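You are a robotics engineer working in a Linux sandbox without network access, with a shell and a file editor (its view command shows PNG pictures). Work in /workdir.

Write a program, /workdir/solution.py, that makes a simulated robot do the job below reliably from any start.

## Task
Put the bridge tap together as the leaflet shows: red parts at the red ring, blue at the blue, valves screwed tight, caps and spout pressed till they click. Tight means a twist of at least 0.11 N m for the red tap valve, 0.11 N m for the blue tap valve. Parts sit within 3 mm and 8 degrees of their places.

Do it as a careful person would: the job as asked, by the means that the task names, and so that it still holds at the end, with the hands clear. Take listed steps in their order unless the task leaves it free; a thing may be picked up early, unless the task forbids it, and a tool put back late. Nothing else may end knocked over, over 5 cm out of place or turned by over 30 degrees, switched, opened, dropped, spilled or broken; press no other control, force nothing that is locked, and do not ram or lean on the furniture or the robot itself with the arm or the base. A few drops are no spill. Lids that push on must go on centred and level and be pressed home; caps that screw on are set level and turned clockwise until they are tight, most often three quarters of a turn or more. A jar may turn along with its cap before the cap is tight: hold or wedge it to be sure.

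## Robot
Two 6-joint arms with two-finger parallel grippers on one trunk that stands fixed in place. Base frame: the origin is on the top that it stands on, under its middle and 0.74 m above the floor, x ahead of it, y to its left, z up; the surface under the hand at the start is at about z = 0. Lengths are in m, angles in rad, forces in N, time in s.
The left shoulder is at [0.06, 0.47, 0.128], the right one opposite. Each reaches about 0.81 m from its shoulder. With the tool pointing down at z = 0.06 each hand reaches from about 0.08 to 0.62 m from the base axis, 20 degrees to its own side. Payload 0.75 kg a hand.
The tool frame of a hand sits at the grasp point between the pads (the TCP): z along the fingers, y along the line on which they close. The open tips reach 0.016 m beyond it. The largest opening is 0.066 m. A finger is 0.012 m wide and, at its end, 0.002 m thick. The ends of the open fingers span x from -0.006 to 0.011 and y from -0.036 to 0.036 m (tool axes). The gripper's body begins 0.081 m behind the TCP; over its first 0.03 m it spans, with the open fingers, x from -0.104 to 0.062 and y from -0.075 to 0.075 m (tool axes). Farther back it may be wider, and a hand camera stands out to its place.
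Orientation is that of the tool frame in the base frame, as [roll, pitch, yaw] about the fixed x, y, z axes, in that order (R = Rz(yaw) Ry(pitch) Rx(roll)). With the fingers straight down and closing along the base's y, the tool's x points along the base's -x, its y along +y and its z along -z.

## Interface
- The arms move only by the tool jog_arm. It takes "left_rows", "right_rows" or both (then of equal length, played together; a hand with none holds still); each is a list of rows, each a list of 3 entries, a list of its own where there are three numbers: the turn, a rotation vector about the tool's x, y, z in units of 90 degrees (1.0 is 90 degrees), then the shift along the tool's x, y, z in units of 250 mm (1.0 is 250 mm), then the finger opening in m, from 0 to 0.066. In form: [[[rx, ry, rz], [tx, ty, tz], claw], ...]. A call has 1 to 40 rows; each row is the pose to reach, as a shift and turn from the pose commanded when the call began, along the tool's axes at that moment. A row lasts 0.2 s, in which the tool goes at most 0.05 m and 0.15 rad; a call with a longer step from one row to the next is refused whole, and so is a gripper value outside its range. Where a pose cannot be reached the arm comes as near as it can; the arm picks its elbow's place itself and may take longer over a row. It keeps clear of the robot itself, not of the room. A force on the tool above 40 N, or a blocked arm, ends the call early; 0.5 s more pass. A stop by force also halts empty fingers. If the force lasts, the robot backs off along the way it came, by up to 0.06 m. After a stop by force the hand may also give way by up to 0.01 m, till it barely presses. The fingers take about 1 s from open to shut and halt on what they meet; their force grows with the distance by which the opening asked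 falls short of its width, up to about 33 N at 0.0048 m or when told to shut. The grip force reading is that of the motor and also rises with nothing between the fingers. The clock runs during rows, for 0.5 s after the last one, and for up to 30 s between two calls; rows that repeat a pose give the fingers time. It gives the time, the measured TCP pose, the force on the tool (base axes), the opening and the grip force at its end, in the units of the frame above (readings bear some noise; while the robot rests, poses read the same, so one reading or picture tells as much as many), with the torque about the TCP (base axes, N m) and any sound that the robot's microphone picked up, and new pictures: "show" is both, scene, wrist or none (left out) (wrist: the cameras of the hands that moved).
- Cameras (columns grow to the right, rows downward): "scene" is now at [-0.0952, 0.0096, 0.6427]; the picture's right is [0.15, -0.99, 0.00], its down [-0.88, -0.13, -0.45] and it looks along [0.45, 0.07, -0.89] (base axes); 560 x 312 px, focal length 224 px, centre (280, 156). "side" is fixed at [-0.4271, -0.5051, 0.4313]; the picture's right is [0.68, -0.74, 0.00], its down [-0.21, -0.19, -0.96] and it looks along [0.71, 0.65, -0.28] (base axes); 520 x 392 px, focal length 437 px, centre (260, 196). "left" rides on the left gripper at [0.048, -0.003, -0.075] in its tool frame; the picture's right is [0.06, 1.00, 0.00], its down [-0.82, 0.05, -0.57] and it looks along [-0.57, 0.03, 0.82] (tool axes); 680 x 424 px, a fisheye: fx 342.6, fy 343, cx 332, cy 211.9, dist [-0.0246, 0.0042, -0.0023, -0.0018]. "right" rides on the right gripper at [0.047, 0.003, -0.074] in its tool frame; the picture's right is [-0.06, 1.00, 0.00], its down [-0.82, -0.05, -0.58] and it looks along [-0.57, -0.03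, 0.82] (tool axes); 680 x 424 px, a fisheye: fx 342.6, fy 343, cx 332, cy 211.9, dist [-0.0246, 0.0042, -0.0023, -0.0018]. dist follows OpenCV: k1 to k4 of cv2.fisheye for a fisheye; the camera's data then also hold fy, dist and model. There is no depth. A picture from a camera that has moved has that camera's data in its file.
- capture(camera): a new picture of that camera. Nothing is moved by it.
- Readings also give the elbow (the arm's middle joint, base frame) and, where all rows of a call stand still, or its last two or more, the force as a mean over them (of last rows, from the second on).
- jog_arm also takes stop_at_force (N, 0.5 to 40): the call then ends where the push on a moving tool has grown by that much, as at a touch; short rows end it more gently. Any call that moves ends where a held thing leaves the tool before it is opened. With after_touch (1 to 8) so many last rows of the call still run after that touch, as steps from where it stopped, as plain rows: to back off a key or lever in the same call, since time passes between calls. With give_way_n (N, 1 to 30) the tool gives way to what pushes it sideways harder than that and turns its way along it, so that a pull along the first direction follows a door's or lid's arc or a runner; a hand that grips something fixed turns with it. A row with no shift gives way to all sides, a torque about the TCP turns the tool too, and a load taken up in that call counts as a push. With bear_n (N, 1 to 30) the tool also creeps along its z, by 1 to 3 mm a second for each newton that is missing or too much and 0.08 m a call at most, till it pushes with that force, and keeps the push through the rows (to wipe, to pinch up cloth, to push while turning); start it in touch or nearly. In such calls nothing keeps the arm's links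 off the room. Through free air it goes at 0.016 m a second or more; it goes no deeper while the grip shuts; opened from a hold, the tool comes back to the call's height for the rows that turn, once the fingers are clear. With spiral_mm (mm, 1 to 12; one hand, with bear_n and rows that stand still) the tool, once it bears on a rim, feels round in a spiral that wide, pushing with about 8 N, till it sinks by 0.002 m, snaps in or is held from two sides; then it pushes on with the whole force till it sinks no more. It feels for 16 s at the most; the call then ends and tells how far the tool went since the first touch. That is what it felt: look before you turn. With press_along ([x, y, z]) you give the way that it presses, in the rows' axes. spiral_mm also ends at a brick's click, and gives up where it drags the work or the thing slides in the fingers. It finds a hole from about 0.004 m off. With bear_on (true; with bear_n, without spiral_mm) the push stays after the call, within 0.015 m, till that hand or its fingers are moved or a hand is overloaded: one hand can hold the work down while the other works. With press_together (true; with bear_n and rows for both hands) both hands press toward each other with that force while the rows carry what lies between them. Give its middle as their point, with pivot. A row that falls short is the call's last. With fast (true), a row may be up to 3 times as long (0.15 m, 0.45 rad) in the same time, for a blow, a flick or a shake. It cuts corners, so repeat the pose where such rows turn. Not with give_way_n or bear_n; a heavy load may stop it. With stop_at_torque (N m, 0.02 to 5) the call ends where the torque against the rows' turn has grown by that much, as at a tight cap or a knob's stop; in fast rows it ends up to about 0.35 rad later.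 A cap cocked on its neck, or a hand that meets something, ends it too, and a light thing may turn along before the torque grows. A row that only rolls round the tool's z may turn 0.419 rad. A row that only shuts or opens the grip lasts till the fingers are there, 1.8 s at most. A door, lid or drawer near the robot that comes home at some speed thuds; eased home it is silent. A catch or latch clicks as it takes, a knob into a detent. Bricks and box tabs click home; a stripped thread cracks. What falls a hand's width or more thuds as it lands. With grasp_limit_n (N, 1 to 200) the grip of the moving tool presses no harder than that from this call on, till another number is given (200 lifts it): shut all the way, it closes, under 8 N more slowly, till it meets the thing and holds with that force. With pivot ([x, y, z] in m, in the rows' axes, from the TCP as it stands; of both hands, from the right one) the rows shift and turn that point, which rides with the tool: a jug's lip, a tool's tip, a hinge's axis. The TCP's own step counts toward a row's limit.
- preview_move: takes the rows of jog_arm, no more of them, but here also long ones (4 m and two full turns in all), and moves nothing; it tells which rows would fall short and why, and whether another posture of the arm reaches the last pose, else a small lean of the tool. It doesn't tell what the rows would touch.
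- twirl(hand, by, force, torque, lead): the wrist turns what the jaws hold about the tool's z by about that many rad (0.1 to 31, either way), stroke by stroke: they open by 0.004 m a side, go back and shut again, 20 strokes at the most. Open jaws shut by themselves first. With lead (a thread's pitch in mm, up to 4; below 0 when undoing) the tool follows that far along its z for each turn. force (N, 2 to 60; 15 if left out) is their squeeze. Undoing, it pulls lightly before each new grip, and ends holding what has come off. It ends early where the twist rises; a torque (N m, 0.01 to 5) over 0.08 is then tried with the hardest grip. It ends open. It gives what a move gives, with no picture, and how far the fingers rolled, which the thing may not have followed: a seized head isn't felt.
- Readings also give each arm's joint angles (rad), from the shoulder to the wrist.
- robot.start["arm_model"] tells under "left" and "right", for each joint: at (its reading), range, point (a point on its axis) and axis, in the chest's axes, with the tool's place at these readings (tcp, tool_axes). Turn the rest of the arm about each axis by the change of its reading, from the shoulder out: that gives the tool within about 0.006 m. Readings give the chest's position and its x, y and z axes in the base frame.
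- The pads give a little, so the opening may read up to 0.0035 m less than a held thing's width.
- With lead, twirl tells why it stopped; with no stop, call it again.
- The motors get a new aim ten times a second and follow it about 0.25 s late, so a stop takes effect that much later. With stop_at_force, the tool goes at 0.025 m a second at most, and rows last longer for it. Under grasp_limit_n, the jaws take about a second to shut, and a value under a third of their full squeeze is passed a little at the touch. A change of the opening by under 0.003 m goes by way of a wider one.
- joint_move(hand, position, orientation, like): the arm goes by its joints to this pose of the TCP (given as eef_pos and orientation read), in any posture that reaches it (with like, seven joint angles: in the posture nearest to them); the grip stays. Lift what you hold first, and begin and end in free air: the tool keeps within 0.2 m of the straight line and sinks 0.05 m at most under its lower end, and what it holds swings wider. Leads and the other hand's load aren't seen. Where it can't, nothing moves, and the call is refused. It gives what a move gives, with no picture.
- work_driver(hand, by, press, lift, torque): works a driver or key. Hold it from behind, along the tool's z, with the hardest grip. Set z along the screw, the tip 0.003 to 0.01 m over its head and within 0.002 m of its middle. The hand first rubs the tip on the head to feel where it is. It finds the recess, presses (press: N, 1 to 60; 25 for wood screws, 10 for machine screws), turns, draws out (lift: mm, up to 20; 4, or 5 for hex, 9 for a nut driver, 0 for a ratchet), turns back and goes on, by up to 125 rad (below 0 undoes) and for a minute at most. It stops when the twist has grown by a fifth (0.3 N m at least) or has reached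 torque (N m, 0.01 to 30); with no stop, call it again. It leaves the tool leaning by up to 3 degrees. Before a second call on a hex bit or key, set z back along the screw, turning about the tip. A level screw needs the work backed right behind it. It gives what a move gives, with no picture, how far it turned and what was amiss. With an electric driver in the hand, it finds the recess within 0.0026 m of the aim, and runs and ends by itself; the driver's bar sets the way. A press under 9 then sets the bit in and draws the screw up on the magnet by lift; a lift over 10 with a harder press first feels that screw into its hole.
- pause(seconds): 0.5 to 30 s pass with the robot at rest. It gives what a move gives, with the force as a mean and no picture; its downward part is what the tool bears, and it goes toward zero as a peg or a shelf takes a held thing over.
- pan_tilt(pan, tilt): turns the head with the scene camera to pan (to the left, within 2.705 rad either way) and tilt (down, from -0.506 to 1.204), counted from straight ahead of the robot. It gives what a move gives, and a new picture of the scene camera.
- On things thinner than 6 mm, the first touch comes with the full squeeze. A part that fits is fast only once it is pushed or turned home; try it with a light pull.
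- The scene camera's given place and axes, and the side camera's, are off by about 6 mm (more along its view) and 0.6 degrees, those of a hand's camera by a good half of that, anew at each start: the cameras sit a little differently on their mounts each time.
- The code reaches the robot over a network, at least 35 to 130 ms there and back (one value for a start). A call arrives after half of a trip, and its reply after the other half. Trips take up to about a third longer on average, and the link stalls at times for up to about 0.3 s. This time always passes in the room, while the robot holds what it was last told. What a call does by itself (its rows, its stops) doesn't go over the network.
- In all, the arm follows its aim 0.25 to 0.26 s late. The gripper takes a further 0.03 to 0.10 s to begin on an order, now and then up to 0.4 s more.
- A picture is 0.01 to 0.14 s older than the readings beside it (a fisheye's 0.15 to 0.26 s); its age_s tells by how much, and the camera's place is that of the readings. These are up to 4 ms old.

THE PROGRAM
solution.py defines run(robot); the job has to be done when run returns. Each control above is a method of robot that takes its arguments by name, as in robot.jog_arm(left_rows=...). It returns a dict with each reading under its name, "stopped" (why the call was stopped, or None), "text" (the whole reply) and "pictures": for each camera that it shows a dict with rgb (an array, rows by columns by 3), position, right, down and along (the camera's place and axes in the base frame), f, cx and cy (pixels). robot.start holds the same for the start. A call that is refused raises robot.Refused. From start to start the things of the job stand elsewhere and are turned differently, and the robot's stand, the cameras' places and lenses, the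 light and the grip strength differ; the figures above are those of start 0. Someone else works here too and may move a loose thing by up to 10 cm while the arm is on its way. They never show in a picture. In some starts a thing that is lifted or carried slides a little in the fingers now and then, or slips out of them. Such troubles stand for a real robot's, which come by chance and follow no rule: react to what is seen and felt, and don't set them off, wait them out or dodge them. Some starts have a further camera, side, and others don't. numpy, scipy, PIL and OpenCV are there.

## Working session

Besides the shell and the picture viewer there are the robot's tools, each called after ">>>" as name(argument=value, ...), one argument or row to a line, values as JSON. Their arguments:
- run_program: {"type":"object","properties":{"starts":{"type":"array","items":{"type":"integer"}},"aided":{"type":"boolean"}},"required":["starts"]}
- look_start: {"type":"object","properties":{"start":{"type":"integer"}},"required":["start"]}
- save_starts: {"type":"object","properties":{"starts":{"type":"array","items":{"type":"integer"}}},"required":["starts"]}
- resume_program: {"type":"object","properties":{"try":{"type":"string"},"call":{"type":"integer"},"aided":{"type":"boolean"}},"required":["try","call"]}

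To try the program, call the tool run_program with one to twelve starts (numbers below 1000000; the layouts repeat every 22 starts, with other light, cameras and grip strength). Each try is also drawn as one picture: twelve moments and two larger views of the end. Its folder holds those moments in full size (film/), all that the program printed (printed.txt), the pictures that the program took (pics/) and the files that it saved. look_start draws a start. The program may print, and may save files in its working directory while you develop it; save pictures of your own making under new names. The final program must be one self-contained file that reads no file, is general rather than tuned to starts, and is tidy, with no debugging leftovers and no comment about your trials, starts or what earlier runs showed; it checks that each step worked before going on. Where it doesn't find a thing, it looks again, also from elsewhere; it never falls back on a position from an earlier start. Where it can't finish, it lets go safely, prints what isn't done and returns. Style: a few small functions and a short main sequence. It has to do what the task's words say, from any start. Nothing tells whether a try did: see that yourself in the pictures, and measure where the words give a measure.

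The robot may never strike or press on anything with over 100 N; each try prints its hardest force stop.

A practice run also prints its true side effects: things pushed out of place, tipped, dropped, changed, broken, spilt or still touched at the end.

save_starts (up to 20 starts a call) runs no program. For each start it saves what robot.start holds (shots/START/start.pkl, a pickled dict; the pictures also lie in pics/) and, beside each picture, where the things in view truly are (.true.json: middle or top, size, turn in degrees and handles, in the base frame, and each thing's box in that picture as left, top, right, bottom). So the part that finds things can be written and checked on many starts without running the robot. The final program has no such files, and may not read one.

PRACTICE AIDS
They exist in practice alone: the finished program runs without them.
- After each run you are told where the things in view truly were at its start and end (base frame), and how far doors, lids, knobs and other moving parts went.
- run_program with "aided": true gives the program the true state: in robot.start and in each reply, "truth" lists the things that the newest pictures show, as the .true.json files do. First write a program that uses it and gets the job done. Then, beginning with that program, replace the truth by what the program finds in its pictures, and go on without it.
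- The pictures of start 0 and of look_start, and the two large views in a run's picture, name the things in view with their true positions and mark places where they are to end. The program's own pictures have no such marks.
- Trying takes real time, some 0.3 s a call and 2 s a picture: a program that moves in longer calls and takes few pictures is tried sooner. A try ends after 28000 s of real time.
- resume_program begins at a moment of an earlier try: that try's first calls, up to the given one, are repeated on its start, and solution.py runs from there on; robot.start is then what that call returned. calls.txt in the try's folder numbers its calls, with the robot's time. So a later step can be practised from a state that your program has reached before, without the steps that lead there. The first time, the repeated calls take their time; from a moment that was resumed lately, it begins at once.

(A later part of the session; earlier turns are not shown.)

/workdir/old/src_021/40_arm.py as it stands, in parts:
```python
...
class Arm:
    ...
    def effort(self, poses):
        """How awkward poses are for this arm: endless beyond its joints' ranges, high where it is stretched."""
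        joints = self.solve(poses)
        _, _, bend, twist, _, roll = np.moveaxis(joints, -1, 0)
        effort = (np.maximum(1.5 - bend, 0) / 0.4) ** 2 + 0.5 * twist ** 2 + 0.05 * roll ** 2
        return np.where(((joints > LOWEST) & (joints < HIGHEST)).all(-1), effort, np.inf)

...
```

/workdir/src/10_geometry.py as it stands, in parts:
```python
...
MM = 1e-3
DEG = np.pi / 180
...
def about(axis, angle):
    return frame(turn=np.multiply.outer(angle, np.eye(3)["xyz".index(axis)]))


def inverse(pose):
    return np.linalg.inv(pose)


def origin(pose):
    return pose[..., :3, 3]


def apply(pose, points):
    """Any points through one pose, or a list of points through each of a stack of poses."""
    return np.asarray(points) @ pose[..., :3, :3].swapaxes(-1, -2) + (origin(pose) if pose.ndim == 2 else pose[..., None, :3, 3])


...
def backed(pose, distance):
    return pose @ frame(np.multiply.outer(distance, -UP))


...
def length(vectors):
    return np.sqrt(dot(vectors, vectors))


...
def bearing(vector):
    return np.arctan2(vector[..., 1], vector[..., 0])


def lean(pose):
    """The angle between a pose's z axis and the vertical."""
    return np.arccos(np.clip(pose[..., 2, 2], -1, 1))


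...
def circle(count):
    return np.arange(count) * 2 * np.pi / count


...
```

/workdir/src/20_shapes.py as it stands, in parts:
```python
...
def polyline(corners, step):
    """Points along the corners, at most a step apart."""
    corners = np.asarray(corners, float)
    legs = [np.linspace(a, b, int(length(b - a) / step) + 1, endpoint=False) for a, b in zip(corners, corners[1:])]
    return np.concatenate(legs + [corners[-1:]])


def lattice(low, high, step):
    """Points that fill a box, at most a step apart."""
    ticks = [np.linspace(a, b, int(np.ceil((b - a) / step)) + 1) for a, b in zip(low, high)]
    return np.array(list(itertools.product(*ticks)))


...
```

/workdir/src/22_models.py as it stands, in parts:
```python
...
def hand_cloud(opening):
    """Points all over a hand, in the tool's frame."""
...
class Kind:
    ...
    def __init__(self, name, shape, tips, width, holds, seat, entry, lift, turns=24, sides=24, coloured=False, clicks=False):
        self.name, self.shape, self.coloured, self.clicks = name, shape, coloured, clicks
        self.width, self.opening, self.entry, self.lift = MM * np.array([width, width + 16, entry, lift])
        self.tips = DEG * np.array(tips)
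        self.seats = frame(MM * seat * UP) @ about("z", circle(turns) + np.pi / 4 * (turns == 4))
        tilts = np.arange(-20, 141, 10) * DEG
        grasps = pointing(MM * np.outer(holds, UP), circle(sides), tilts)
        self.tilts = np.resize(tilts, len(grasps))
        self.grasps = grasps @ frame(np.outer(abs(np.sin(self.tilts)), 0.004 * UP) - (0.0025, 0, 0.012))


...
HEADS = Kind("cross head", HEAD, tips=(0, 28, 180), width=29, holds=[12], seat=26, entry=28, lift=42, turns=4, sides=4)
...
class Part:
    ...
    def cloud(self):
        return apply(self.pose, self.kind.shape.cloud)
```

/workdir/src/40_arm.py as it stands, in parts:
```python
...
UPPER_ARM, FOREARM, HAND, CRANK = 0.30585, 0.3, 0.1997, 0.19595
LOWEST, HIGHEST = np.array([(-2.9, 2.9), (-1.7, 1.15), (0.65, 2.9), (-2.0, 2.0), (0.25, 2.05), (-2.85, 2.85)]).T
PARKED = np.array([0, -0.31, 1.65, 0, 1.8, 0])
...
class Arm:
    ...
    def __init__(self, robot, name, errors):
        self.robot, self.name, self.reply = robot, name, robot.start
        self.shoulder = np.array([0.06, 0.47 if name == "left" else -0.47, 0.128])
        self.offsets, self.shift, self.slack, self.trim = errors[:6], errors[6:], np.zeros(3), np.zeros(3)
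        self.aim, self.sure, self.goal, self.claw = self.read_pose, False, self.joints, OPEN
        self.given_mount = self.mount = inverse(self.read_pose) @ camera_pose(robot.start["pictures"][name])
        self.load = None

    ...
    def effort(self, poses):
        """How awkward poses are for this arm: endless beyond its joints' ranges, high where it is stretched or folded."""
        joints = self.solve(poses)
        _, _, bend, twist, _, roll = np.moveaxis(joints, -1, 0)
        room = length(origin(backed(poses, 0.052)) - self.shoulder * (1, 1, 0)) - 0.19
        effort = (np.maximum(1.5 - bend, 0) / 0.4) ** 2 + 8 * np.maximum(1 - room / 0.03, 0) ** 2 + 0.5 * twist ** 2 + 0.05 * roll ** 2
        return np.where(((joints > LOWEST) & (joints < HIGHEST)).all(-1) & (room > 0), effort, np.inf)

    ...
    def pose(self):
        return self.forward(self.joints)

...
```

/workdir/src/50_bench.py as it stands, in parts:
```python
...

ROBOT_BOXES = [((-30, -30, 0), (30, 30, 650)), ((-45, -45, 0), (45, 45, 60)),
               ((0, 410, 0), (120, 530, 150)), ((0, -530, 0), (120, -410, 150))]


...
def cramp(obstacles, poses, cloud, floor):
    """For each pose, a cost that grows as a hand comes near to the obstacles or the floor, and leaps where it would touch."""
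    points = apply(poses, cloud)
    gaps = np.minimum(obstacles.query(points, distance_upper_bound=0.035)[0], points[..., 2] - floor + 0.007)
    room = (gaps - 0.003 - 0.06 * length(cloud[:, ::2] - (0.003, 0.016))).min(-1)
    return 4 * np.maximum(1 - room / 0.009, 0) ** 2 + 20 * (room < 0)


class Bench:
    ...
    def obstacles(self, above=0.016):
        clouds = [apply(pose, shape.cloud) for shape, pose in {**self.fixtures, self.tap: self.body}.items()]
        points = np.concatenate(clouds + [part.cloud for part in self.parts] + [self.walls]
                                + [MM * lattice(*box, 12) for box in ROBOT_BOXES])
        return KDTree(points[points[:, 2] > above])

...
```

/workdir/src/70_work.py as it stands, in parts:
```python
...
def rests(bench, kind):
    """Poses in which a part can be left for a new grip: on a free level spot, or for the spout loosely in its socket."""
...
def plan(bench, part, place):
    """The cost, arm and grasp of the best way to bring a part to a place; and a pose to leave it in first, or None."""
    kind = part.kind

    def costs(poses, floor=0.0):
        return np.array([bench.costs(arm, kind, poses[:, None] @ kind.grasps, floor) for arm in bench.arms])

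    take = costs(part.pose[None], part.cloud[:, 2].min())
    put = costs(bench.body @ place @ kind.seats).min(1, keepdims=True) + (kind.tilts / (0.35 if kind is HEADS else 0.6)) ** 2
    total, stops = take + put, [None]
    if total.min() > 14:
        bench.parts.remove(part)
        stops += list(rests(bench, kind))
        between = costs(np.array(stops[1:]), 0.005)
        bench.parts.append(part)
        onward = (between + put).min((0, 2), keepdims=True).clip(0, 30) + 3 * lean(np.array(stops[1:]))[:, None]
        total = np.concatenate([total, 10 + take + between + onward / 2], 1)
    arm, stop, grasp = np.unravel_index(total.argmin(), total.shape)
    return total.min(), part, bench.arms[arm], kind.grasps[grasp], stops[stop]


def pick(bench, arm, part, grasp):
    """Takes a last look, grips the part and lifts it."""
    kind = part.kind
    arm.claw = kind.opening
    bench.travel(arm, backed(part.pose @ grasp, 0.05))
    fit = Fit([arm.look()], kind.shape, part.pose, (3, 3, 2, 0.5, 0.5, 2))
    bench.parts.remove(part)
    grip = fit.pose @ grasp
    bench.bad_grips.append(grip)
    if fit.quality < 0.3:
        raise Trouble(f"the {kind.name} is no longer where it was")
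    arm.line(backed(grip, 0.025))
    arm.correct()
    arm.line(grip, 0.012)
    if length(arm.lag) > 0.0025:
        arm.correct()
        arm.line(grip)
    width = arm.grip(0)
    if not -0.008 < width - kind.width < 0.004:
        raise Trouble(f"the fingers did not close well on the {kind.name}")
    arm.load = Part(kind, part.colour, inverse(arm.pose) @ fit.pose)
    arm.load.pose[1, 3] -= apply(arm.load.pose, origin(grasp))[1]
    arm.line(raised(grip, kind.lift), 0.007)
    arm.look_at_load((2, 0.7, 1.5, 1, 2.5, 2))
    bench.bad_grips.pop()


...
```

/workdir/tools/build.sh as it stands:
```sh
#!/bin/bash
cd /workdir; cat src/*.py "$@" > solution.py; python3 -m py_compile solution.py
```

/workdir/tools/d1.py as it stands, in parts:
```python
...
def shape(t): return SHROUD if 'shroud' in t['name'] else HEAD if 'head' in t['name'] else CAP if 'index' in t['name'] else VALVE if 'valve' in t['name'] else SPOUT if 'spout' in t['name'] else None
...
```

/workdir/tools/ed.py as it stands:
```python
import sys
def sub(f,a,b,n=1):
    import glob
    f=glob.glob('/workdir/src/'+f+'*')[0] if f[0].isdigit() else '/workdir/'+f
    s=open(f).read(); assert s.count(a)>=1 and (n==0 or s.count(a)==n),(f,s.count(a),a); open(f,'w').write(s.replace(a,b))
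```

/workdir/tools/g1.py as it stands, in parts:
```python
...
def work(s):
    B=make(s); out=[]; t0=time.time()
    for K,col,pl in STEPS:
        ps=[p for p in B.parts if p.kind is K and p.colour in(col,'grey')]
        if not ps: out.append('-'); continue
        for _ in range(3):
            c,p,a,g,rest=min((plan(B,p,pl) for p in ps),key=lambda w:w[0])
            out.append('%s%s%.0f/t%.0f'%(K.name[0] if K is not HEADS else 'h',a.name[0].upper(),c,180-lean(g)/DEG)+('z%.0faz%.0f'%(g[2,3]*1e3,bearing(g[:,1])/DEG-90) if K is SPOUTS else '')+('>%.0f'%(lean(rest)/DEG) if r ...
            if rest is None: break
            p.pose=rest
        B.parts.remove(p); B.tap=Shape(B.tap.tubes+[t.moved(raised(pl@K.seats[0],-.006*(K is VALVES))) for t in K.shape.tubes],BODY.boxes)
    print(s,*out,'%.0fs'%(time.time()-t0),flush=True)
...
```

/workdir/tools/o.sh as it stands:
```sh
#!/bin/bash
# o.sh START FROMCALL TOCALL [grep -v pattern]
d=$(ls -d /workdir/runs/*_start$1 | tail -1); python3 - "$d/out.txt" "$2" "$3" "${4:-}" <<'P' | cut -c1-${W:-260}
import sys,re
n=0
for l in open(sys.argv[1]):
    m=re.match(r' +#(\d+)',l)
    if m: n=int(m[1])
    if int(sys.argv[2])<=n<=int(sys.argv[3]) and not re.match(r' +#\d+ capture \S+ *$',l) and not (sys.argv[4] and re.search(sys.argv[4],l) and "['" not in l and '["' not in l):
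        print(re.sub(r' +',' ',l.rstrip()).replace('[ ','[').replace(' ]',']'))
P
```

```bash
cd /workdir/tools; python3 - <<'E'
from ed import sub
sub('40',"high where it is stretched or folded","high where it is stretched")
sub('40','''        room = length(origin(backed(poses, 0.052)) - self.shoulder * (1, 1, 0)) - 0.19
        effort = (np.maximum(1.5 - bend, 0) / 0.4) ** 2 + 8 * np.maximum(1 - room / 0.03, 0) ** 2 + 0.5 * twist ** 2 + 0.05 * roll ** 2
        return np.where(((joints > LOWEST) & (joints < HIGHEST)).all(-1) & (room > 0), effort, np.inf)''','''        effort = (np.maximum(1.5 - bend, 0) / 0.4) ** 2 + 0.5 * twist ** 2 + 0.05 * roll ** 2
        return np.where(((joints > LOWEST) & (joints < HIGHEST)).all(-1), effort, np.inf)''')
sub('22','np.arange(-20, 141, 10)','np.arange(-30, 141, 10)')
sub('50','''ROBOT_BOXES = [((-30, -30, 0), (30, 30, 650)), ((-45, -45, 0), (45, 45, 60)),
               ((0, 410, 0), (120, 530, 150)), ((0, -530, 0), (120, -410, 150))]
''','''ARM_BASE = MM * apply(about("z", circle(120)), polyline([(117, 0, 0), (117, 0, 82), (65, 0, 82), (65, 0, 145)], 8)).reshape(-1, 3)
MAST = MM * np.r_[lattice((-30, -30, 0), (30, 30, 650), 12), lattice((-45, -45, 0), (45, 45, 60), 12)]
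ROBOT = np.concatenate([MAST] + [ARM_BASE + shoulder * (1, 1, 0) for shoulder in SHOULDERS.values()])
''')
sub('50',''' + [self.walls]
                                + [MM * lattice(*box, 12) for box in ROBOT_BOXES])''',' + [self.walls, ROBOT])')
sub('40','np.array([0.06, 0.47 if name == "left" else -0.47, 0.128])','SHOULDERS[name]')
sub('40','LOWEST, HIGHEST =','SHOULDERS = {"left": np.array([0.06, 0.47, 0.128]), "right": np.array([0.06, -0.47, 0.128])}\nLOWEST, HIGHEST =')
s=open('../src/70_work.py').read()
a=s.index('    kind = part.kind\n\n    def costs'); b=s.index('def pick')
s=s[:a]+'''    kind = part.kind
    own = np.max([cramp(KDTree(kind.shape.cloud), backed(kind.grasps, way), hand_cloud(kind.opening), -1) for way in (0, 0.025, 0.05)], 0)

    def costs(poses, floor=0.0):
        return np.array([bench.costs(arm, kind, poses[:, None] @ kind.grasps, floor) for arm in bench.arms])

    bench.parts.remove(part)
    take = costs(part.pose[None], part.cloud[:, 2].min())
    put = costs(bench.body @ place @ kind.seats).min(1, keepdims=True) + (kind.tilts / (0.35 if kind is HEADS else 0.6)) ** 2
    total, stops = take + put + own, [None]
    if total.min() > 14:
        stops += list(rests(bench, kind))
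        between = costs(np.array(stops[1:]), 0.005) + own
        onward = (between + put).min((0, 2), keepdims=True).clip(0, 30) + 3 * lean(np.array(stops[1:]))[:, None]
        total = np.concatenate([total, 10 + take + between + onward / 2], 1)
    bench.parts.append(part)
    arm, stop, grasp = np.unravel_index(total.argmin(), total.shape)
    return total.min(), part, bench.arms[arm], kind.grasps[grasp], stops[stop]


'''+s[b:]
open('../src/70_work.py','w').write(s)
sub('tools/g1.py',"180-lean(g)/DEG)+","K.tilts[np.abs(K.grasps-g).sum((1,2)).argmin()]/DEG)+")
sub('tools/g1.py',"'>%.0f'%(lean(rest)/DEG)","'>%.0f@%.0f'%(lean(rest)/DEG,bearing((inverse(B.body)@rest)[:,0])/DEG)")
E
./build.sh dev/rec2.py; export OMP_NUM_THREADS=1; time python3 g1.py '[2,3,12,15,16,19,20,0,9,13]'
```

```text
3 vL2/t10 vL1/t0 sL1/t10 sL1/t0 hL2/t10 hL1/t0 cR4/t40 cR3/t20 sR3/t40z79az15 18s
2 vL4/t40 vL2/t10 sL3/t40 sL2/t20 hL8/t30 hL3/t10 cR2/t10 cR2/t10 sR3/t40z79az15 20s
15 vL1/t10 vL7/t70 sL1/t10 sL1/t-20 hL2/t0 hL3/t-10 cR3/t-20 cL3/t20 sR3/t40z79az-195 16s
12 vL1/t0 vL1/t0 sL1/t0 sL1/t0 hL1/t0 hL2/t10 cR5/t40 cR2/t20 sR3/t40z79az15 19s
16 vL3/t20 vL1/t10 sL2/t20 sL1/t10 hL5/t20 hL4/t-10 cR2/t10 cR2/t0 sR4/t50z78az-195 22s
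20 vL1/t10 vL2/t20 sL1/t10 sL2/t-20 hL2/t10 hL7/t-20 cR2/t0 cR2/t10 sR1/t10z97az-90 18s
19 vL2/t20 vL1/t0 sL1/t10 sL1/t0 hL3/t10 hL5/t-20 cR22/t120>80@-147 cR4/t-30 cR4/t30 sR4/t40z79az-195 43s
0 vL1/t10 vL1/t0 sL1/t10 sL1/t0 hL2/t10 hL1/t0 cR1/t0 cL4/t30 sR2/t30z80az-150 15s
9 vL2/t20 vL5/t10 sL2/t20 sL4/t-30 hL4/t10 hL3/t10 cR2/t-10 cR3/t20 sR3/t40z79az-180 16s
13 vL4/t20 vL1/t10 sL3/t30 sL1/t10 hL5/t20 hL3/t-10 cR1/t0 cR3/t-20 sR2/t-30z92az45 28s
real	2m0.182s
user	3m31.780s
sys	0m1.389s
```

```bash
cd /workdir; echo "MAXCALLS=750" > dev/x22.py; tools/build.sh dev/rec2.py dev/x22.py
```

```text
(no output)
```

>>> run_program(
  starts=[44,45,47,64],
  aided=true,
)

```text
start 44: the program ran to its end; ended at 1251 s after 545 calls; force stops 0; side effects: mt spout is still touched; picture: runs/023_start44/film.png
truly, at the start (base frame, m): bridge tap body middle [0.146, 0.053, 0.047], turned -87.0 degrees; valve shroud middle [0.224, 0.405, 0.022], turned -171.0 degrees; cross head middle [0.395, 0.165, 0.01], turned -121.0 degrees; valve shroud middle [0.309, 0.101, 0.013], turned 78.0 degrees; cross head middle [0.239, 0.546, 0.01], turned 67.0 degrees; red tap valve middle [0.463, 0.338, 0.05], turned 130.0 degrees; red index cap middle [0.273, -0.093, 0.008], turned 113.0 degrees; blue tap valve middle [0.324, 0.258, 0.05], turned 72.0 degrees; blue index cap middle [0.346, -0.204, 0.017], turned 106.0 degrees; swan neck spout middle [0.325, -0.292, 0.102], turned -87.0 degrees; bridge tap parts board middle [0.325, 0.375, 0.021], turned -90.0 degrees; bridge tap parts board middle [0.281, -0.254, 0.05], turned -87.0 degrees; bridge tap leaflet middle [0.607, 0.0, 0.133], turned -90.0 degrees
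truly, at the end (base frame, m): bridge tap body middle [0.146, 0.054, 0.047], turned -87.0 degrees; valve shroud middle [0.142, 0.13, 0.099], turned 164.0 degrees; cross head middle [0.149, -0.021, 0.122], turned -169.0 degrees; valve shroud middle [0.149, -0.021, 0.099], turned 70.0 degrees; cross head middle [0.142, 0.129, 0.122], turned 3.0 degrees; red tap valve middle [0.142, 0.129, 0.099], turned 132.0 degrees; red index cap middle [0.142, 0.129, 0.14], turned 116.0 degrees; blue tap valve middle [0.15, -0.021, 0.099], turned 55.0 degrees; blue index cap middle [0.15, -0.021, 0.14], turned 96.0 degrees; swan neck spout middle [0.289, -0.429, 0.267], turned 39.0 degrees; bridge tap parts board middle [0.325, 0.375, 0.021], turned -90.0 degrees; brown spares box left lid wing middle [0.439, -0.609, 0.002], turned to 0.0 degrees (shut 90.0, open 0.0); bridge tap parts board middle [0.281, -0.254, 0.05], turned -87.0 degrees; brown spares box tuck flap middle [0.56, -0.518, 0.002], turned to -0.0 degrees (shut 90.0, open 0.0); brown spares box left back ear middle [0.425, -0.708, 0.002], turned to 0.0 degrees (shut 90.0, open 0.0); brown spares box lid middle [0.56, -0.611, 0.002], turned to -0.0 degrees (shut 90.0, open 0.0)
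truly, parts that move: brown spares box left lid wing turns from 90 (shut) to 0 (open) degrees: 0 at the start, 0 to 0 on the way, 0 at the end; brown spares box tuck flap turns from 90 (shut) to 0 (open) degrees: -0 at the start, -0 to -0 on the way, -0 at the end; brown spares box lid turns from 90 (shut) to 0 (open) degrees: -0 at the start, -0 to -0 on the way, -0 at the end; brown spares box left back ear turns from 90 (shut) to 0 (open) degrees: 0 at the start, 0 to 0 on the way, 0 at the end; brown spares box left inner wall turns from 90 (shut) to 0 (open) degrees: 0 at the start, 0 to 0 on the way, 0 at the end
#280 Trouble: the cross head has left the fingers.
#491 Trouble: the spout does not sit right in the fingers.
#496 Trouble: the right hand does not get where it should.
#502 Trouble: the right hand does not get where it should.
#508 Trouble: the right hand does not get where it should.
#514 Trouble: the right hand does not get where it should.
#520 Trouble: the right hand does not get where it should.
#526 Trouble: the right hand does not get where it should.
#532 Trouble: the right hand does not get where it should.
#538 Trouble: the right hand does not get where it should.
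#544 Trouble: the right hand does not get where it should.
#546 Not done: middle spout

start 45: the program ran to its end; ended at 1531 s after 750 calls; force stops 2, the hardest at 46 N; side effects: mt spout is still touched; picture: runs/023_start45/film.png
truly, at the start (base frame, m): bridge tap body middle [0.284, -0.045, 0.047], turned -171.0 degrees; valve shroud middle [0.19, 0.162, 0.022], turned 102.0 degrees; cross head middle [0.143, 0.286, 0.01], turned 166.0 degrees; valve shroud middle [0.314, 0.445, 0.013], turned 138.0 degrees; cross head middle [0.486, 0.315, 0.011], turned 35.0 degrees; red tap valve middle [0.329, 0.217, 0.05], turned -141.0 degrees; red index cap middle [0.291, -0.3, 0.017], turned -66.0 degrees; blue tap valve middle [0.331, 0.158, 0.05], turned -176.0 degrees; blue index cap middle [0.422, -0.313, 0.017], turned -176.0 degrees; swan neck spout middle [0.332, -0.372, 0.102], turned -102.0 degrees; bridge tap parts board middle [0.325, 0.275, 0.021], turned -90.0 degrees; bridge tap parts board middle [0.299, -0.324, 0.05], turned -102.0 degrees; bridge tap leaflet middle [0.623, -0.093, 0.133], turned -88.0 degrees
truly, at the end (base frame, m): bridge tap body middle [0.281, -0.044, 0.047], turned -172.0 degrees; valve shroud middle [0.356, -0.035, 0.099], turned 92.0 degrees; cross head middle [0.356, -0.034, 0.122], turned 116.0 degrees; valve shroud middle [0.207, -0.054, 0.099], turned 76.0 degrees; cross head middle [0.207, -0.055, 0.122], turned 7.0 degrees; red tap valve middle [0.356, -0.034, 0.099], turned -142.0 degrees; red index cap middle [0.356, -0.034, 0.14], turned 150.0 degrees; blue tap valve middle [0.207, -0.055, 0.099], turned -155.0 degrees; blue index cap middle [0.207, -0.055, 0.14], turned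 -123.0 degrees; swan neck spout middle [0.146, 0.163, 0.087], turned -66.0 degrees; bridge tap parts board middle [0.325, 0.275, 0.021], turned -90.0 degrees
truly, parts that move: brown spares box left lid wing turns from 90 (shut) to 0 (open) degrees: 0 at the start, 0 to 0 on the way, 0 at the end; brown spares box tuck flap turns from 90 (shut) to 0 (open) degrees: -0 at the start, -0 to -0 on the way, -0 at the end; brown spares box lid turns from 90 (shut) to 0 (open) degrees: -0 at the start, -0 to -0 on the way, -0 at the end
#716 Trouble: the spout does not go on.
#721 Trouble: the right hand does not get where it should.
#727 Trouble: the right hand does not get where it should.
#733 Trouble: the right hand does not get where it should.
#739 Trouble: the right hand does not get where it should.
#745 Trouble: the right hand does not get where it should.
#751 Trouble: the right hand does not get where it should.
                                   ^^^^^^^^^^^^^^^^^^^^^^^^^^^^^^^^^^^^^^^^^^^^^^^^^^^^^^^^^^^^^^^^^^^^^^^
  File "solution.py", line 1319, in g
    if len(LOG)>MAXCALLS: raise RuntimeError('too many calls')
                          ^^^^^^^^^^^^^^^^^^^^^^^^^^^^^^^^^^^^
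RuntimeError: too many calls

start 47: the program ran to its end; ended at 1400 s after 575 calls; force stops 3, the hardest at 48 N; side effects: none; picture: runs/023_start47/film.png
truly, at the start (base frame, m): bridge tap body middle [0.274, 0.048, 0.047], turned -2.0 degrees; valve shroud middle [0.411, 0.17, 0.013], turned 93.0 degrees; cross head middle [0.332, 0.358, 0.019], turned -30.0 degrees; valve shroud middle [0.299, 0.179, 0.013], turned 154.0 degrees; cross head middle [0.137, 0.203, 0.01], turned 50.0 degrees; red tap valve middle [0.501, 0.413, 0.041], turned 144.0 degrees; red index cap middle [0.168, -0.145, 0.017], turned -165.0 degrees; blue tap valve middle [0.372, 0.276, 0.053], turned -99.0 degrees; blue index cap middle [0.467, -0.109, 0.008], turned 167.0 degrees; swan neck spout middle [0.292, -0.262, 0.102], turned -84.0 degrees; bridge tap parts board middle [0.246, -0.227, 0.05], turned -84.0 degrees; bridge tap leaflet middle [0.623, 0.064, 0.133], turned -93.0 degrees; bridge tap parts board middle [0.325, 0.375, 0.021], turned -90.0 degrees
truly, at the end (base frame, m): bridge tap body middle [0.273, 0.051, 0.047], turned -2.0 degrees; valve shroud middle [0.198, 0.054, 0.099], turned 74.0 degrees; cross head middle [0.199, 0.053, 0.122], turned -68.0 degrees; valve shroud middle [0.349, 0.048, 0.099], turned 154.0 degrees; cross head middle [0.349, 0.049, 0.122], turned 87.0 degrees; red tap valve middle [0.198, 0.054, 0.099], turned 129.0 degrees; red index cap middle [0.198, 0.054, 0.141], turned 161.0 degrees; blue tap valve middle [0.348, 0.049, 0.099], turned 180.0 degrees; blue index cap middle [0.348, 0.049, 0.14], turned 156.0 degrees; swan neck spout middle [0.217, -0.216, 0.021], turned -105.0 degrees; bridge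 tap parts board middle [0.325, 0.375, 0.021], turned -90.0 degrees; brown spares box left lid wing middle [0.439, -0.609, 0.002], turned to 0.0 degrees (shut 90.0, open 0.0); bridge tap parts board middle [0.245, -0.227, 0.05], turned -84.0 degrees; brown spares box tuck flap middle [0.56, -0.518, 0.002], turned to -0.0 degrees (shut 90.0, open 0.0); brown spares box left back ear middle [0.425, -0.708, 0.002], turned to 0.0 degrees (shut 90.0, open 0.0); brown spares box lid middle [0.56, -0.611, 0.002], turned to -0.0 degrees (shut 90.0, open 0.0)
truly, parts that move: brown spares box left lid wing turns from 90 (shut) to 0 (open) degrees: 0 at the start, 0 to 0 on the way, 0 at the end; brown spares box tuck flap turns from 90 (shut) to 0 (open) degrees: -0 at the start, -0 to -0 on the way, -0 at the end; brown spares box left back ear turns from 90 (shut) to 0 (open) degrees: 0 at the start, 0 to 0 on the way, 0 at the end; brown spares box lid turns from 90 (shut) to 0 (open) degrees: -0 at the start, -0 to -0 on the way, -0 at the end
#490 Trouble: the spout does not sit right in the fingers.
#512 Trouble: the right hand was held up.
#531 Trouble: the right hand was held up.
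#550 Trouble: the right hand was held up.
#573 Trouble: the spout is no longer where it was.
#576 Not done: middle spout

start 64: the program ran to its end; ended at 1462 s after 732 calls; force stops 0; side effects: mt spout is still touched; picture: runs/023_start64/film.png
truly, at the start (base frame, m): bridge tap body middle [0.23, -0.033, 0.047], turned 176.0 degrees; valve shroud middle [0.205, 0.357, 0.022], turned 130.0 degrees; cross head middle [0.087, 0.331, 0.01], turned 119.0 degrees; valve shroud middle [0.26, 0.106, 0.013], turned -108.0 degrees; cross head middle [0.163, 0.115, 0.01], turned -155.0 degrees; red tap valve middle [0.306, 0.424, 0.05], turned -77.0 degrees; red index cap middle [0.174, -0.2, 0.017], turned -33.0 degrees; blue tap valve middle [0.318, 0.275, 0.052], turned -16.0 degrees; blue index cap middle [0.412, -0.111, 0.008], turned -116.0 degrees; swan neck spout middle [0.304, -0.337, 0.102], turned -92.0 degrees; bridge tap parts board middle [0.275, 0.325, 0.021], turned -90.0 degrees; bridge tap leaflet middle [0.577, -0.015, 0.133], turned -84.0 degrees; bridge tap parts board middle [0.264, -0.295, 0.05], turned -92.0 degrees
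truly, at the end (base frame, m): bridge tap body middle [0.228, -0.037, 0.047], turned 174.0 degrees; valve shroud middle [0.302, -0.046, 0.099], turned -53.0 degrees; cross head middle [0.302, -0.046, 0.122], turned 85.0 degrees; valve shroud middle [0.152, -0.03, 0.099], turned -116.0 degrees; cross head middle [0.152, -0.03, 0.122], turned -97.0 degrees; red tap valve middle [0.302, -0.045, 0.099], turned -141.0 degrees; red index cap middle [0.302, -0.045, 0.14], turned -57.0 degrees; blue tap valve middle [0.153, -0.03, 0.099], turned -82.0 degrees; blue index cap middle [0.153, -0.03, 0.14], turned -139.0 degrees; swan neck spout middle [0.177, 0.052, 0.098], turned -178.0 degrees; bridge tap parts board middle [0.275, 0.325, 0.021], turned -90.0 degrees; bridge tap parts board middle [0.264, -0.295, 0.05], turned -92.0 degrees; bridge tap leaflet middle [0.577, -0.015, 0.133], turned -84.0 degrees
truly, parts that move: brown spares box left lid wing turns from 90 (shut) to 0 (open) degrees: 0 at the start, 0 to 0 on the way, 0 at the end; brown spares box tuck flap turns from 90 (shut) to 0 (open) degrees: -0 at the start, -0 to -0 on the way, -0 at the end; brown spares box lid turns from 90 (shut) to 0 (open) degrees: -0 at the start, -0 to -0 on the way, -0 at the end; brown spares box left back ear turns from 90 (shut) to 0 (open) degrees: 0 at the start, 0 to 0 on the way, 0 at the end
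#304 Trouble: the cross head can't be put on as it is held.
#718 Trouble: the spout does not go on.
#719 Trouble: it found no way there; nothing moved.
#719 Trouble: it found no way there; nothing moved.
#719 Trouble: it found no way there; nothing moved.
#719 Trouble: it found no way there; nothing moved.
#719 Trouble: it found no way there; nothing moved.
#719 Trouble: it found no way there; nothing moved.
#719 Trouble: it found no way there; nothing moved.
#719 Trouble: it found no way there; nothing moved.
#719 Trouble: it found no way there; nothing moved.
#719 Trouble: it found no way there; nothing moved.
#719 Trouble: it found no way there; nothing moved.
#719 Trouble: it found no way there; nothing moved.
#719 Trouble: it found no way there; nothing moved.
#719 Trouble: it found no way there; nothing moved.
#719 Not done: middle spout
```

```bash
cd /workdir/tools; for s in 44 45 47 64; do d=../runs/023_start$s; echo == $s; grep -E "fit confirm (VALVE|SHROUD|HEAD|CAP|SPOUT)|cpu [0-9.]{5}" $d/out.txt | sed -E 's/ +/ /g; s/TRUE d\[[^]]*\]//; s/fit confirm//' | cut -c1-170; done
```

```text
== 44
  VALVE R13 R14 q0.45 [74.8 0.2 59.1] lean 0.7@-103 yaw -0.0 chg [-0.2 0.2 0.9] [ 0.7 -0.2 -0. ]  yaw 55.0 tilt 0 z 0.058
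  VALVE L29 L30 q0.48 [-74.8 -0.4 59.1] lean 0.1@8 yaw -0.1 chg [ 0.2 -0.4 0.9] [-0. 0.1 -0.1]  yaw 55.0 tilt 0 z 0.058
  SHROUD L34 L35 q0.50 [75.8 -0.7 86.6] lean 1.2@-18 yaw -0.0 chg [ 0.8 -0.7 0.4] [ 0.4 1.1 -0. ]  yaw 70.0 tilt 0 z 0.086
  SHROUD L39 L40 q0.48 [-74.7 -0.3 87.5] lean 0.3@-96 yaw -0.1 chg [ 0.3 -0.3 1.3] [ 0.3 -0. -0.1]  yaw 70.0 tilt 0 z 0.086
  HEAD L47 L48 q0.46 [ 75.4 0.1 114.4] lean 0.2@-69 yaw 46.2 chg [ 0.3 -0.2 2.2] [ 0.2 -0.1 1.2]  yaw -177.0 tilt 0 z 0.112
  HEAD L52 L53 q0.47 [-74.9 -0.1 115.2] lean 0.1@19 yaw 45.5 chg [-0. -0.2 3. ] [0.1 0.1 0.5]  yaw -177.0 tilt 0 z 0.112
  CAP R18 R19 q0.69 [ 74.4 -0.1 133.3] lean 0.3@112 yaw 0.4 chg [-0.6 -0.1 1.1] [-0.2 -0.1 0.4]  yaw 96.0 tilt 0 z 0.132
  CAP L57 L58 q0.50 [-74.2 -0.2 132.7] lean 0.1@88 yaw -0.3 chg [ 0.8 -0.2 0.5] [-0.1 0. -0.3]  yaw 96.0 tilt 0 z 0.132
cpu 274.193257048
== 45
  VALVE R13 R14 q0.42 [75. 0.1 57.9] lean 0.6@154 yaw 0.1 chg [ 0. 0.1 -0.3] [-0.3 -0.6 0.1]  yaw -156.0 tilt 0 z 0.058
  VALVE R16 R17 q0.41 [-75.1 0.2 57.4] lean 0.4@-92 yaw 0.5 chg [-0.1 0.2 -0.8] [ 0.4 -0. 0.5]  yaw -156.0 tilt 0 z 0.058
  SHROUD L29 L30 q0.40 [74.6 0.4 84.7] lean 1.9@136 yaw -0.7 chg [-0.4 0.4 -1.5] [-1.3 -1.4 -0.7]  yaw 77.0 tilt 0 z 0.086
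  SHROUD L34 L35 q0.52 [-74.6 0.8 88. ] lean 1.1@144 yaw -0.2 chg [0.4 0.8 1.8] [-0.7 -0.9 -0.2]  yaw 77.0 tilt 0 z 0.086
  HEAD L39 L40 q0.43 [ 74.9 0.7 113.9] lean 0.3@-177 yaw 45.0 chg [0.5 0.6 1.7] [-0.2 -0.2 -0. ]  yaw 8.0 tilt 0 z 0.112
  HEAD L44 L45 q0.43 [-74.5 0.2 113.8] lean 0.8@142 yaw 45.1 chg [ 0.5 -0.3 1.6] [-0.8 -0.1 0.1]  yaw 8.0 tilt 0 z 0.112
  CAP R21 R22 q0.69 [ 74.4 -0.1 132.7] lean 0.3@-9 yaw -0.4 chg [-0.6 -0.1 0.5] [ 0. 0.3 -0.4]  yaw -152.0 tilt 0 z 0.132
  CAP R26 R27 q0.57 [-75. -0.9 132.1] lean 0.4@-13 yaw -0.6 chg [ 0. -0.9 -0.1] [ 0.1 0.4 -0.6]  yaw -152.0 tilt 0 z 0.132
cpu 229.69080753699998
== 47
  VALVE L24 L25 q0.45 [74.8 -0.5 58.1] lean 0.4@128 yaw 0.1 chg [-0.2 -0.5 -0.1] [-0.3 -0.2 0.1]  yaw -180.0 tilt 0 z 0.058
  VALVE L30 L31 q0.52 [-75.5 -0.3 58.7] lean 0.7@-55 yaw 0.1 chg [-0.5 -0.3 0.5] [0.6 0.4 0.1]  yaw 129.0 tilt 0 z 0.058
  SHROUD L35 L36 q0.47 [74.7 -1. 87.2] lean 1.3@-46 yaw -0.5 chg [-0.3 -1. 1. ] [ 0.9 0.9 -0.5]  yaw 154.0 tilt 0 z 0.086
  SHROUD L40 L41 q0.45 [-74.5 -0.9 87.7] lean 0.9@-23 yaw 0.1 chg [ 0.5 -0.9 1.5] [0.3 0.8 0.1]  yaw 92.0 tilt 0 z 0.086
  HEAD L45 L46 q0.44 [ 74.9 -0.3 113. ] lean 0.5@-55 yaw 44.7 chg [-0.3 -0.2 0.8] [ 0.5 -0.1 -0.3]  yaw 87.0 tilt 0 z 0.112
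  HEAD L50 L51 q0.46 [-74.8 -0.4 115.1] lean 0.3@-138 yaw 46.1 chg [-0.1 -0.5 2.9] [-0. -0.3 1.1]  yaw -1.0 tilt 0 z 0.112
  CAP R15 R16 q0.60 [ 74.6 0.8 133. ] lean 0.2@149 yaw -0.2 chg [-0.4 0.8 0.8] [-0.1 -0.2 -0.2]  yaw -165.0 tilt 0 z 0.009
  CAP R20 R21 q0.42 [-74.9 0.9 132.8] lean 0.4@173 yaw -0.8 chg [0.1 0.9 0.6] [-0. -0.4 -0.8]  yaw 179.0 tilt 0 z 0.132
cpu 285.077796955
== 64
  VALVE R13 R14 q0.40 [74.4 0.1 58.1] lean 1.1@-2 yaw -0.3 chg [-0.6 0.1 -0.1] [ 0. 1.1 -0.3]  yaw -80.0 tilt 0 z 0.058
  VALVE R16 R17 q0.43 [-75. -0.3 59.1] lean 0.6@-21 yaw 0.5 chg [-0. -0.3 0.9] [0.2 0.5 0.5]  yaw -82.0 tilt 0 z 0.058
  SHROUD L29 L30 q0.46 [75. 0.7 87.1] lean 1.5@106 yaw 0.4 chg [-0. 0.7 0.9] [-1.5 -0.4 0.3]  yaw -114.0 tilt 0 z 0.086
  SHROUD L34 L35 q0.49 [-74.8 1. 87.8] lean 1.1@150 yaw 0.1 chg [0.2 1. 1.6] [-0.5 -0.9 0.1]  yaw -114.0 tilt 0 z 0.086
  HEAD L39 L40 q0.43 [ 75.3 0.2 114.3] lean 1.0@130 yaw 45.4 chg [ 0.3 -0.1 2.1] [-1. 0.1 0.4]  yaw -96.0 tilt 0 z 0.112
  HEAD L48 L49 q0.46 [-75.4 0.5 114.8] lean 1.5@53 yaw 46.8 chg [0. 0.7 2.6] [-0.2 1.5 1.8]  yaw -96.0 tilt 0 z 0.112
  CAP R21 R22 q0.63 [ 75.3 -0.1 133.3] lean 0.4@81 yaw -0.3 chg [ 0.3 -0.1 1.1] [-0.4 0.1 -0.3]  yaw -139.0 tilt 0 z 0.132
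  CAP R27 R28 q0.58 [-74.6 -0.6 132. ] lean 0.4@148 yaw -0.0 chg [ 0.4 -0.6 -0.2] [-0.2 -0.3 -0. ]  yaw -139.0 tilt 0 z 0.132
cpu 181.78070899
```

```bash
cd /workdir/tools; ./o.sh 44 478 497; echo; ./o.sh 47 478 496
```

```text
 #478 t1076 r 5 [154.7 49.2 156.6] lag [0.3 0.2 1.5] F [1.2 0.7 3.7] Tz 0.29 w17.2
 #479 t1077 r 5 [154.5 48.4 151.8] lag [0. -0.6 0.7] F [-0.5 -1. 1.8] Tz 0.18 w17.2
 #480 t1079 r 5 [154.8 48.8 148.2] lag [0.3 -0.2 1.1] F [1.4 2.1 4.2] Tz 0.29 w17.2
 #481 t1080 r 5 [155. 49.2 144.5] lag [0.5 0.2 1.4] F [1.5 1.8 3.7] Tz 0.3 w17.2
 #482 t1082 r 5 [154.9 48.7 140.3] lag [0.4 -0.3 1.1] F [1.4 1.7 3.9] Tz 0.29 w17.2
 #483 t1084 r 5 [154.5 49.4 138.9] lag [-0. 0.4 3.8] F [1.4 1.2 6.2] Tz 0.27 w17.2
 #484 t1085 r 5 [155.4 50.5 138.5] lag [0.9 1.5 7.3] F [1. 1. 7.6] Tz 0.25 w17.4
 #485 t1087 r 5 [155.9 51.5 138.] lag [1.4 2.5 10.8] F [2.9 3.2 9.7] Tz 0.32 w17.2
 #486 t1088 r 5 [156.8 52.6 136.9] lag [2.3 3.6 13.8] F [2.3 2.8 13.1] Tz 0.36 w17.2
 #487 t1090 r 4 [157.2 53.1 136.5] lag [2.7 4.1 15.4] F [1.8 3.2 14.1] Tz 0.35 w17.2
 #488 t1092 r 11 [154.9 50. 184.6] lag [0.4 1. -0.6] F [0.1 1.5 -8.7] Tz -0.27 w17.2
 #489 t1096 r 10 [177.7 6.1 184.9] lag [-1.8 -1.5 -2.4] F [-1.4 -2. 0.7] Tz -0.06 w17.2
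 fit look_at_load SPOUT R25 q0.15 [175.5 13.4 107.3] lean 1.2@144 yaw -85.4 chg [1.4 -0.3 -0.2] [0.1 0.8 -0.2] TRUE d[-6.1 20. 42.3] yaw -156.0 tilt 95 z 0.098
 fit look_at_load SPOUT R25 q0.15 [177.9 9.1 102.6] lean 3.6@127 yaw -85.4 chg [6.3 -0.4 1.3] [0. 3.2 -0.] TRUE d[-5.4 18.9 36.6] yaw -156.0 tilt 95 z 0.098
PRINT Trouble: the spout does not sit right in the fingers.
== recover
== set_down
 #491 t1109 r 23 [256.3 36.6 214.2] lag [-29.7 62.1 119.] F [-7.6 -7.8 0.6] Tz -0.22 w17.2 ['right hand out of reach, approached as far as the arm can: row 15 (row 15: joint 2 at its end (1 is at the shoulder); short by 0.019 m and 0.105 rad)']
 #492 t1110 joint r 0 [256. 36.5 213.7] lag [-0.3 -0.1 -0.5] F [4.4 5. -1.8] Tz -0.02 w17.2
 #493 t1114 r 10 [257.2 32.3 209.8] lag [-28.7 57.8 114.7] F [-1.6 -0.2 2.] Tz -0.25 w17.2 ['right hand out of reach, approached as far as the arm can: row 2 (row 2: joint 2 at its end (1 is at the shoulder); short by 0.022 m and 0.122 rad)']
 #494 t1114 joint r 0 [257. 32.3 209.3] lag [-0.2 0. -0.5] F [-4.2 -6.5 -1.4] Tz 0.03 w17.2
 #495 t1119 r 10 [258.2 27.4 205.3] lag [-27.8 52.9 110.2] F [5.7 7. 0.9] Tz -0.25 w17.2 ['right hand out of reach, approached as far as the arm can: row 2 (row 2: joint 2 at its end (1 is at the shoulder); short by 0.021 m and 0.122 rad)']
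PRINT Trouble: the right hand does not get where it should.
== recover
== set_down
 #496 t1120 joint r 0 [258.3 27.3 205.] lag [0.1 -0.1 -0.3] F [11.2 15.3 -4.3] Tz -0.01 w17.2
 #497 t1124 r 9 [259.7 25. 204.6] lag [-26.2 50.5 109.5] F [0. 0.3 1.6] Tz -0.27 w17.2 ['right hand out of reach, approached as far as the arm can: row 1 (row 1: joint 2, 5 at its end (1 is at the shoulder); short by 0.005 m and 0.017 rad)']

 #478 t1053 r 5 [265.5 50.4 147.9] lag [-0.8 -0.3 -0.1] F [-1. -2.9 1.8] Tz -0.19 w11.4
 #479 t1054 r 5 [265.4 50.4 143.2] lag [-0.9 -0.3 -0.8] F [0.3 3.1 3.6] Tz -0.2 w11.4
 #480 t1056 r 5 [265.9 51.4 140.8] lag [-0.3 0.7 0.8] F [0.1 -0.1 3.9] Tz -0.15 w11.4
 #481 t1058 r 5 [266.9 50.6 136.6] lag [0.6 -0.1 0.6] F [1.2 0.5 4.6] Tz -0.21 w11.4
 #482 t1059 r 5 [267.7 50.7 133.7] lag [1.5 -0. 1.6] F [0.6 3.2 5.2] Tz -0.2 w11.4
 #483 t1061 r 5 [268.4 50.9 133.5] lag [2.2 0.2 5.5] F [-0.3 -2.2 7.] Tz -0.18 w11.4
 #484 t1062 r 5 [268.8 52. 133.4] lag [2.6 1.3 9.4] F [1.2 3.2 11.7] Tz -0.17 w11.4
 #485 t1064 r 5 [269.4 52.7 132.1] lag [3.2 2. 12.1] F [-0.6 4.3 11.6] Tz -0.29 w11.4 ['heard: pop']
 #486 t1066 r 4 [269.5 53.1 131.7] lag [3.2 2.3 13.7] F [-0.4 1.8 14.] Tz -0.26 w11.4
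 #487 t1068 r 11 [265.8 52.4 180.2] lag [-0.4 1.7 -1.8] F [1.1 3.2 -8.] Tz 0.16 w11.4
 #488 t1070 r 4 [239.5 51.1 180.8] lag [-2.9 3.4 -4.5] F [2.7 19.5 -1.6] Tz 0.19 w11.4
 fit look_at_load SPOUT R26 q0.16 [246.1 50. 106.4] lean 0.9@-17 yaw -1.7 chg [0.3 -1. -0.2] [0. 0.3 0.] TRUE d[-8.1 -0.6 2.1] yaw 57.0 tilt 84 z 0.162
 fit look_at_load SPOUT R26 q0.17 [237.3 49.9 104.2] lean 4.6@-6 yaw -2.1 chg [5.2 -0.4 -1.3] [-0.4 3.9 1.1] TRUE d[-11.6 -1. -0.4] yaw 57.0 tilt 84 z 0.162
PRINT Trouble: the spout does not sit right in the fingers.
== recover
== set_down
 #490 t1076 r 23 [169.3 -241.2 55.9] lag [-0.9 0.7 -0.2] F [-1.1 -1.5 6.2] Tz -0.04 w10.0
 #491 t1079 r 11 [169.3 -239.4 33.4] lag [-1. 2.6 -0.6] F [0.7 1.8 4.5] Tz 0.02 w9.7
 #492 t1081 r 5 [168.8 -239.5 30.5] lag [-1.5 2.4 -0.6] F [-1.6 -1.9 4.] Tz 0.01 w9.7
 #493 t1083 r 5 [168.4 -239.3 28.3] lag [-1.8 2.6 0.2] F [-0.5 -2. 4.8] Tz 0.02 w9.7
 #494 t1084 r 4 [168.7 -239.1 24.7] lag [-1.5 2.8 -0.4] F [1.6 3.2 5.4] Tz 0.0 w9.7
 #495 t1086 r 5 [168.7 -239.2 24.5] lag [-1.5 2.7 2.4] F [1.5 2.5 10.5] Tz 0.02 w9.7
 #496 t1087 r 1 [167.1 -240.1 26.1] lag [-3.1 1.9 4.1] F [-1.3 1.4 16.7] Tz -0.03 w25.2
```

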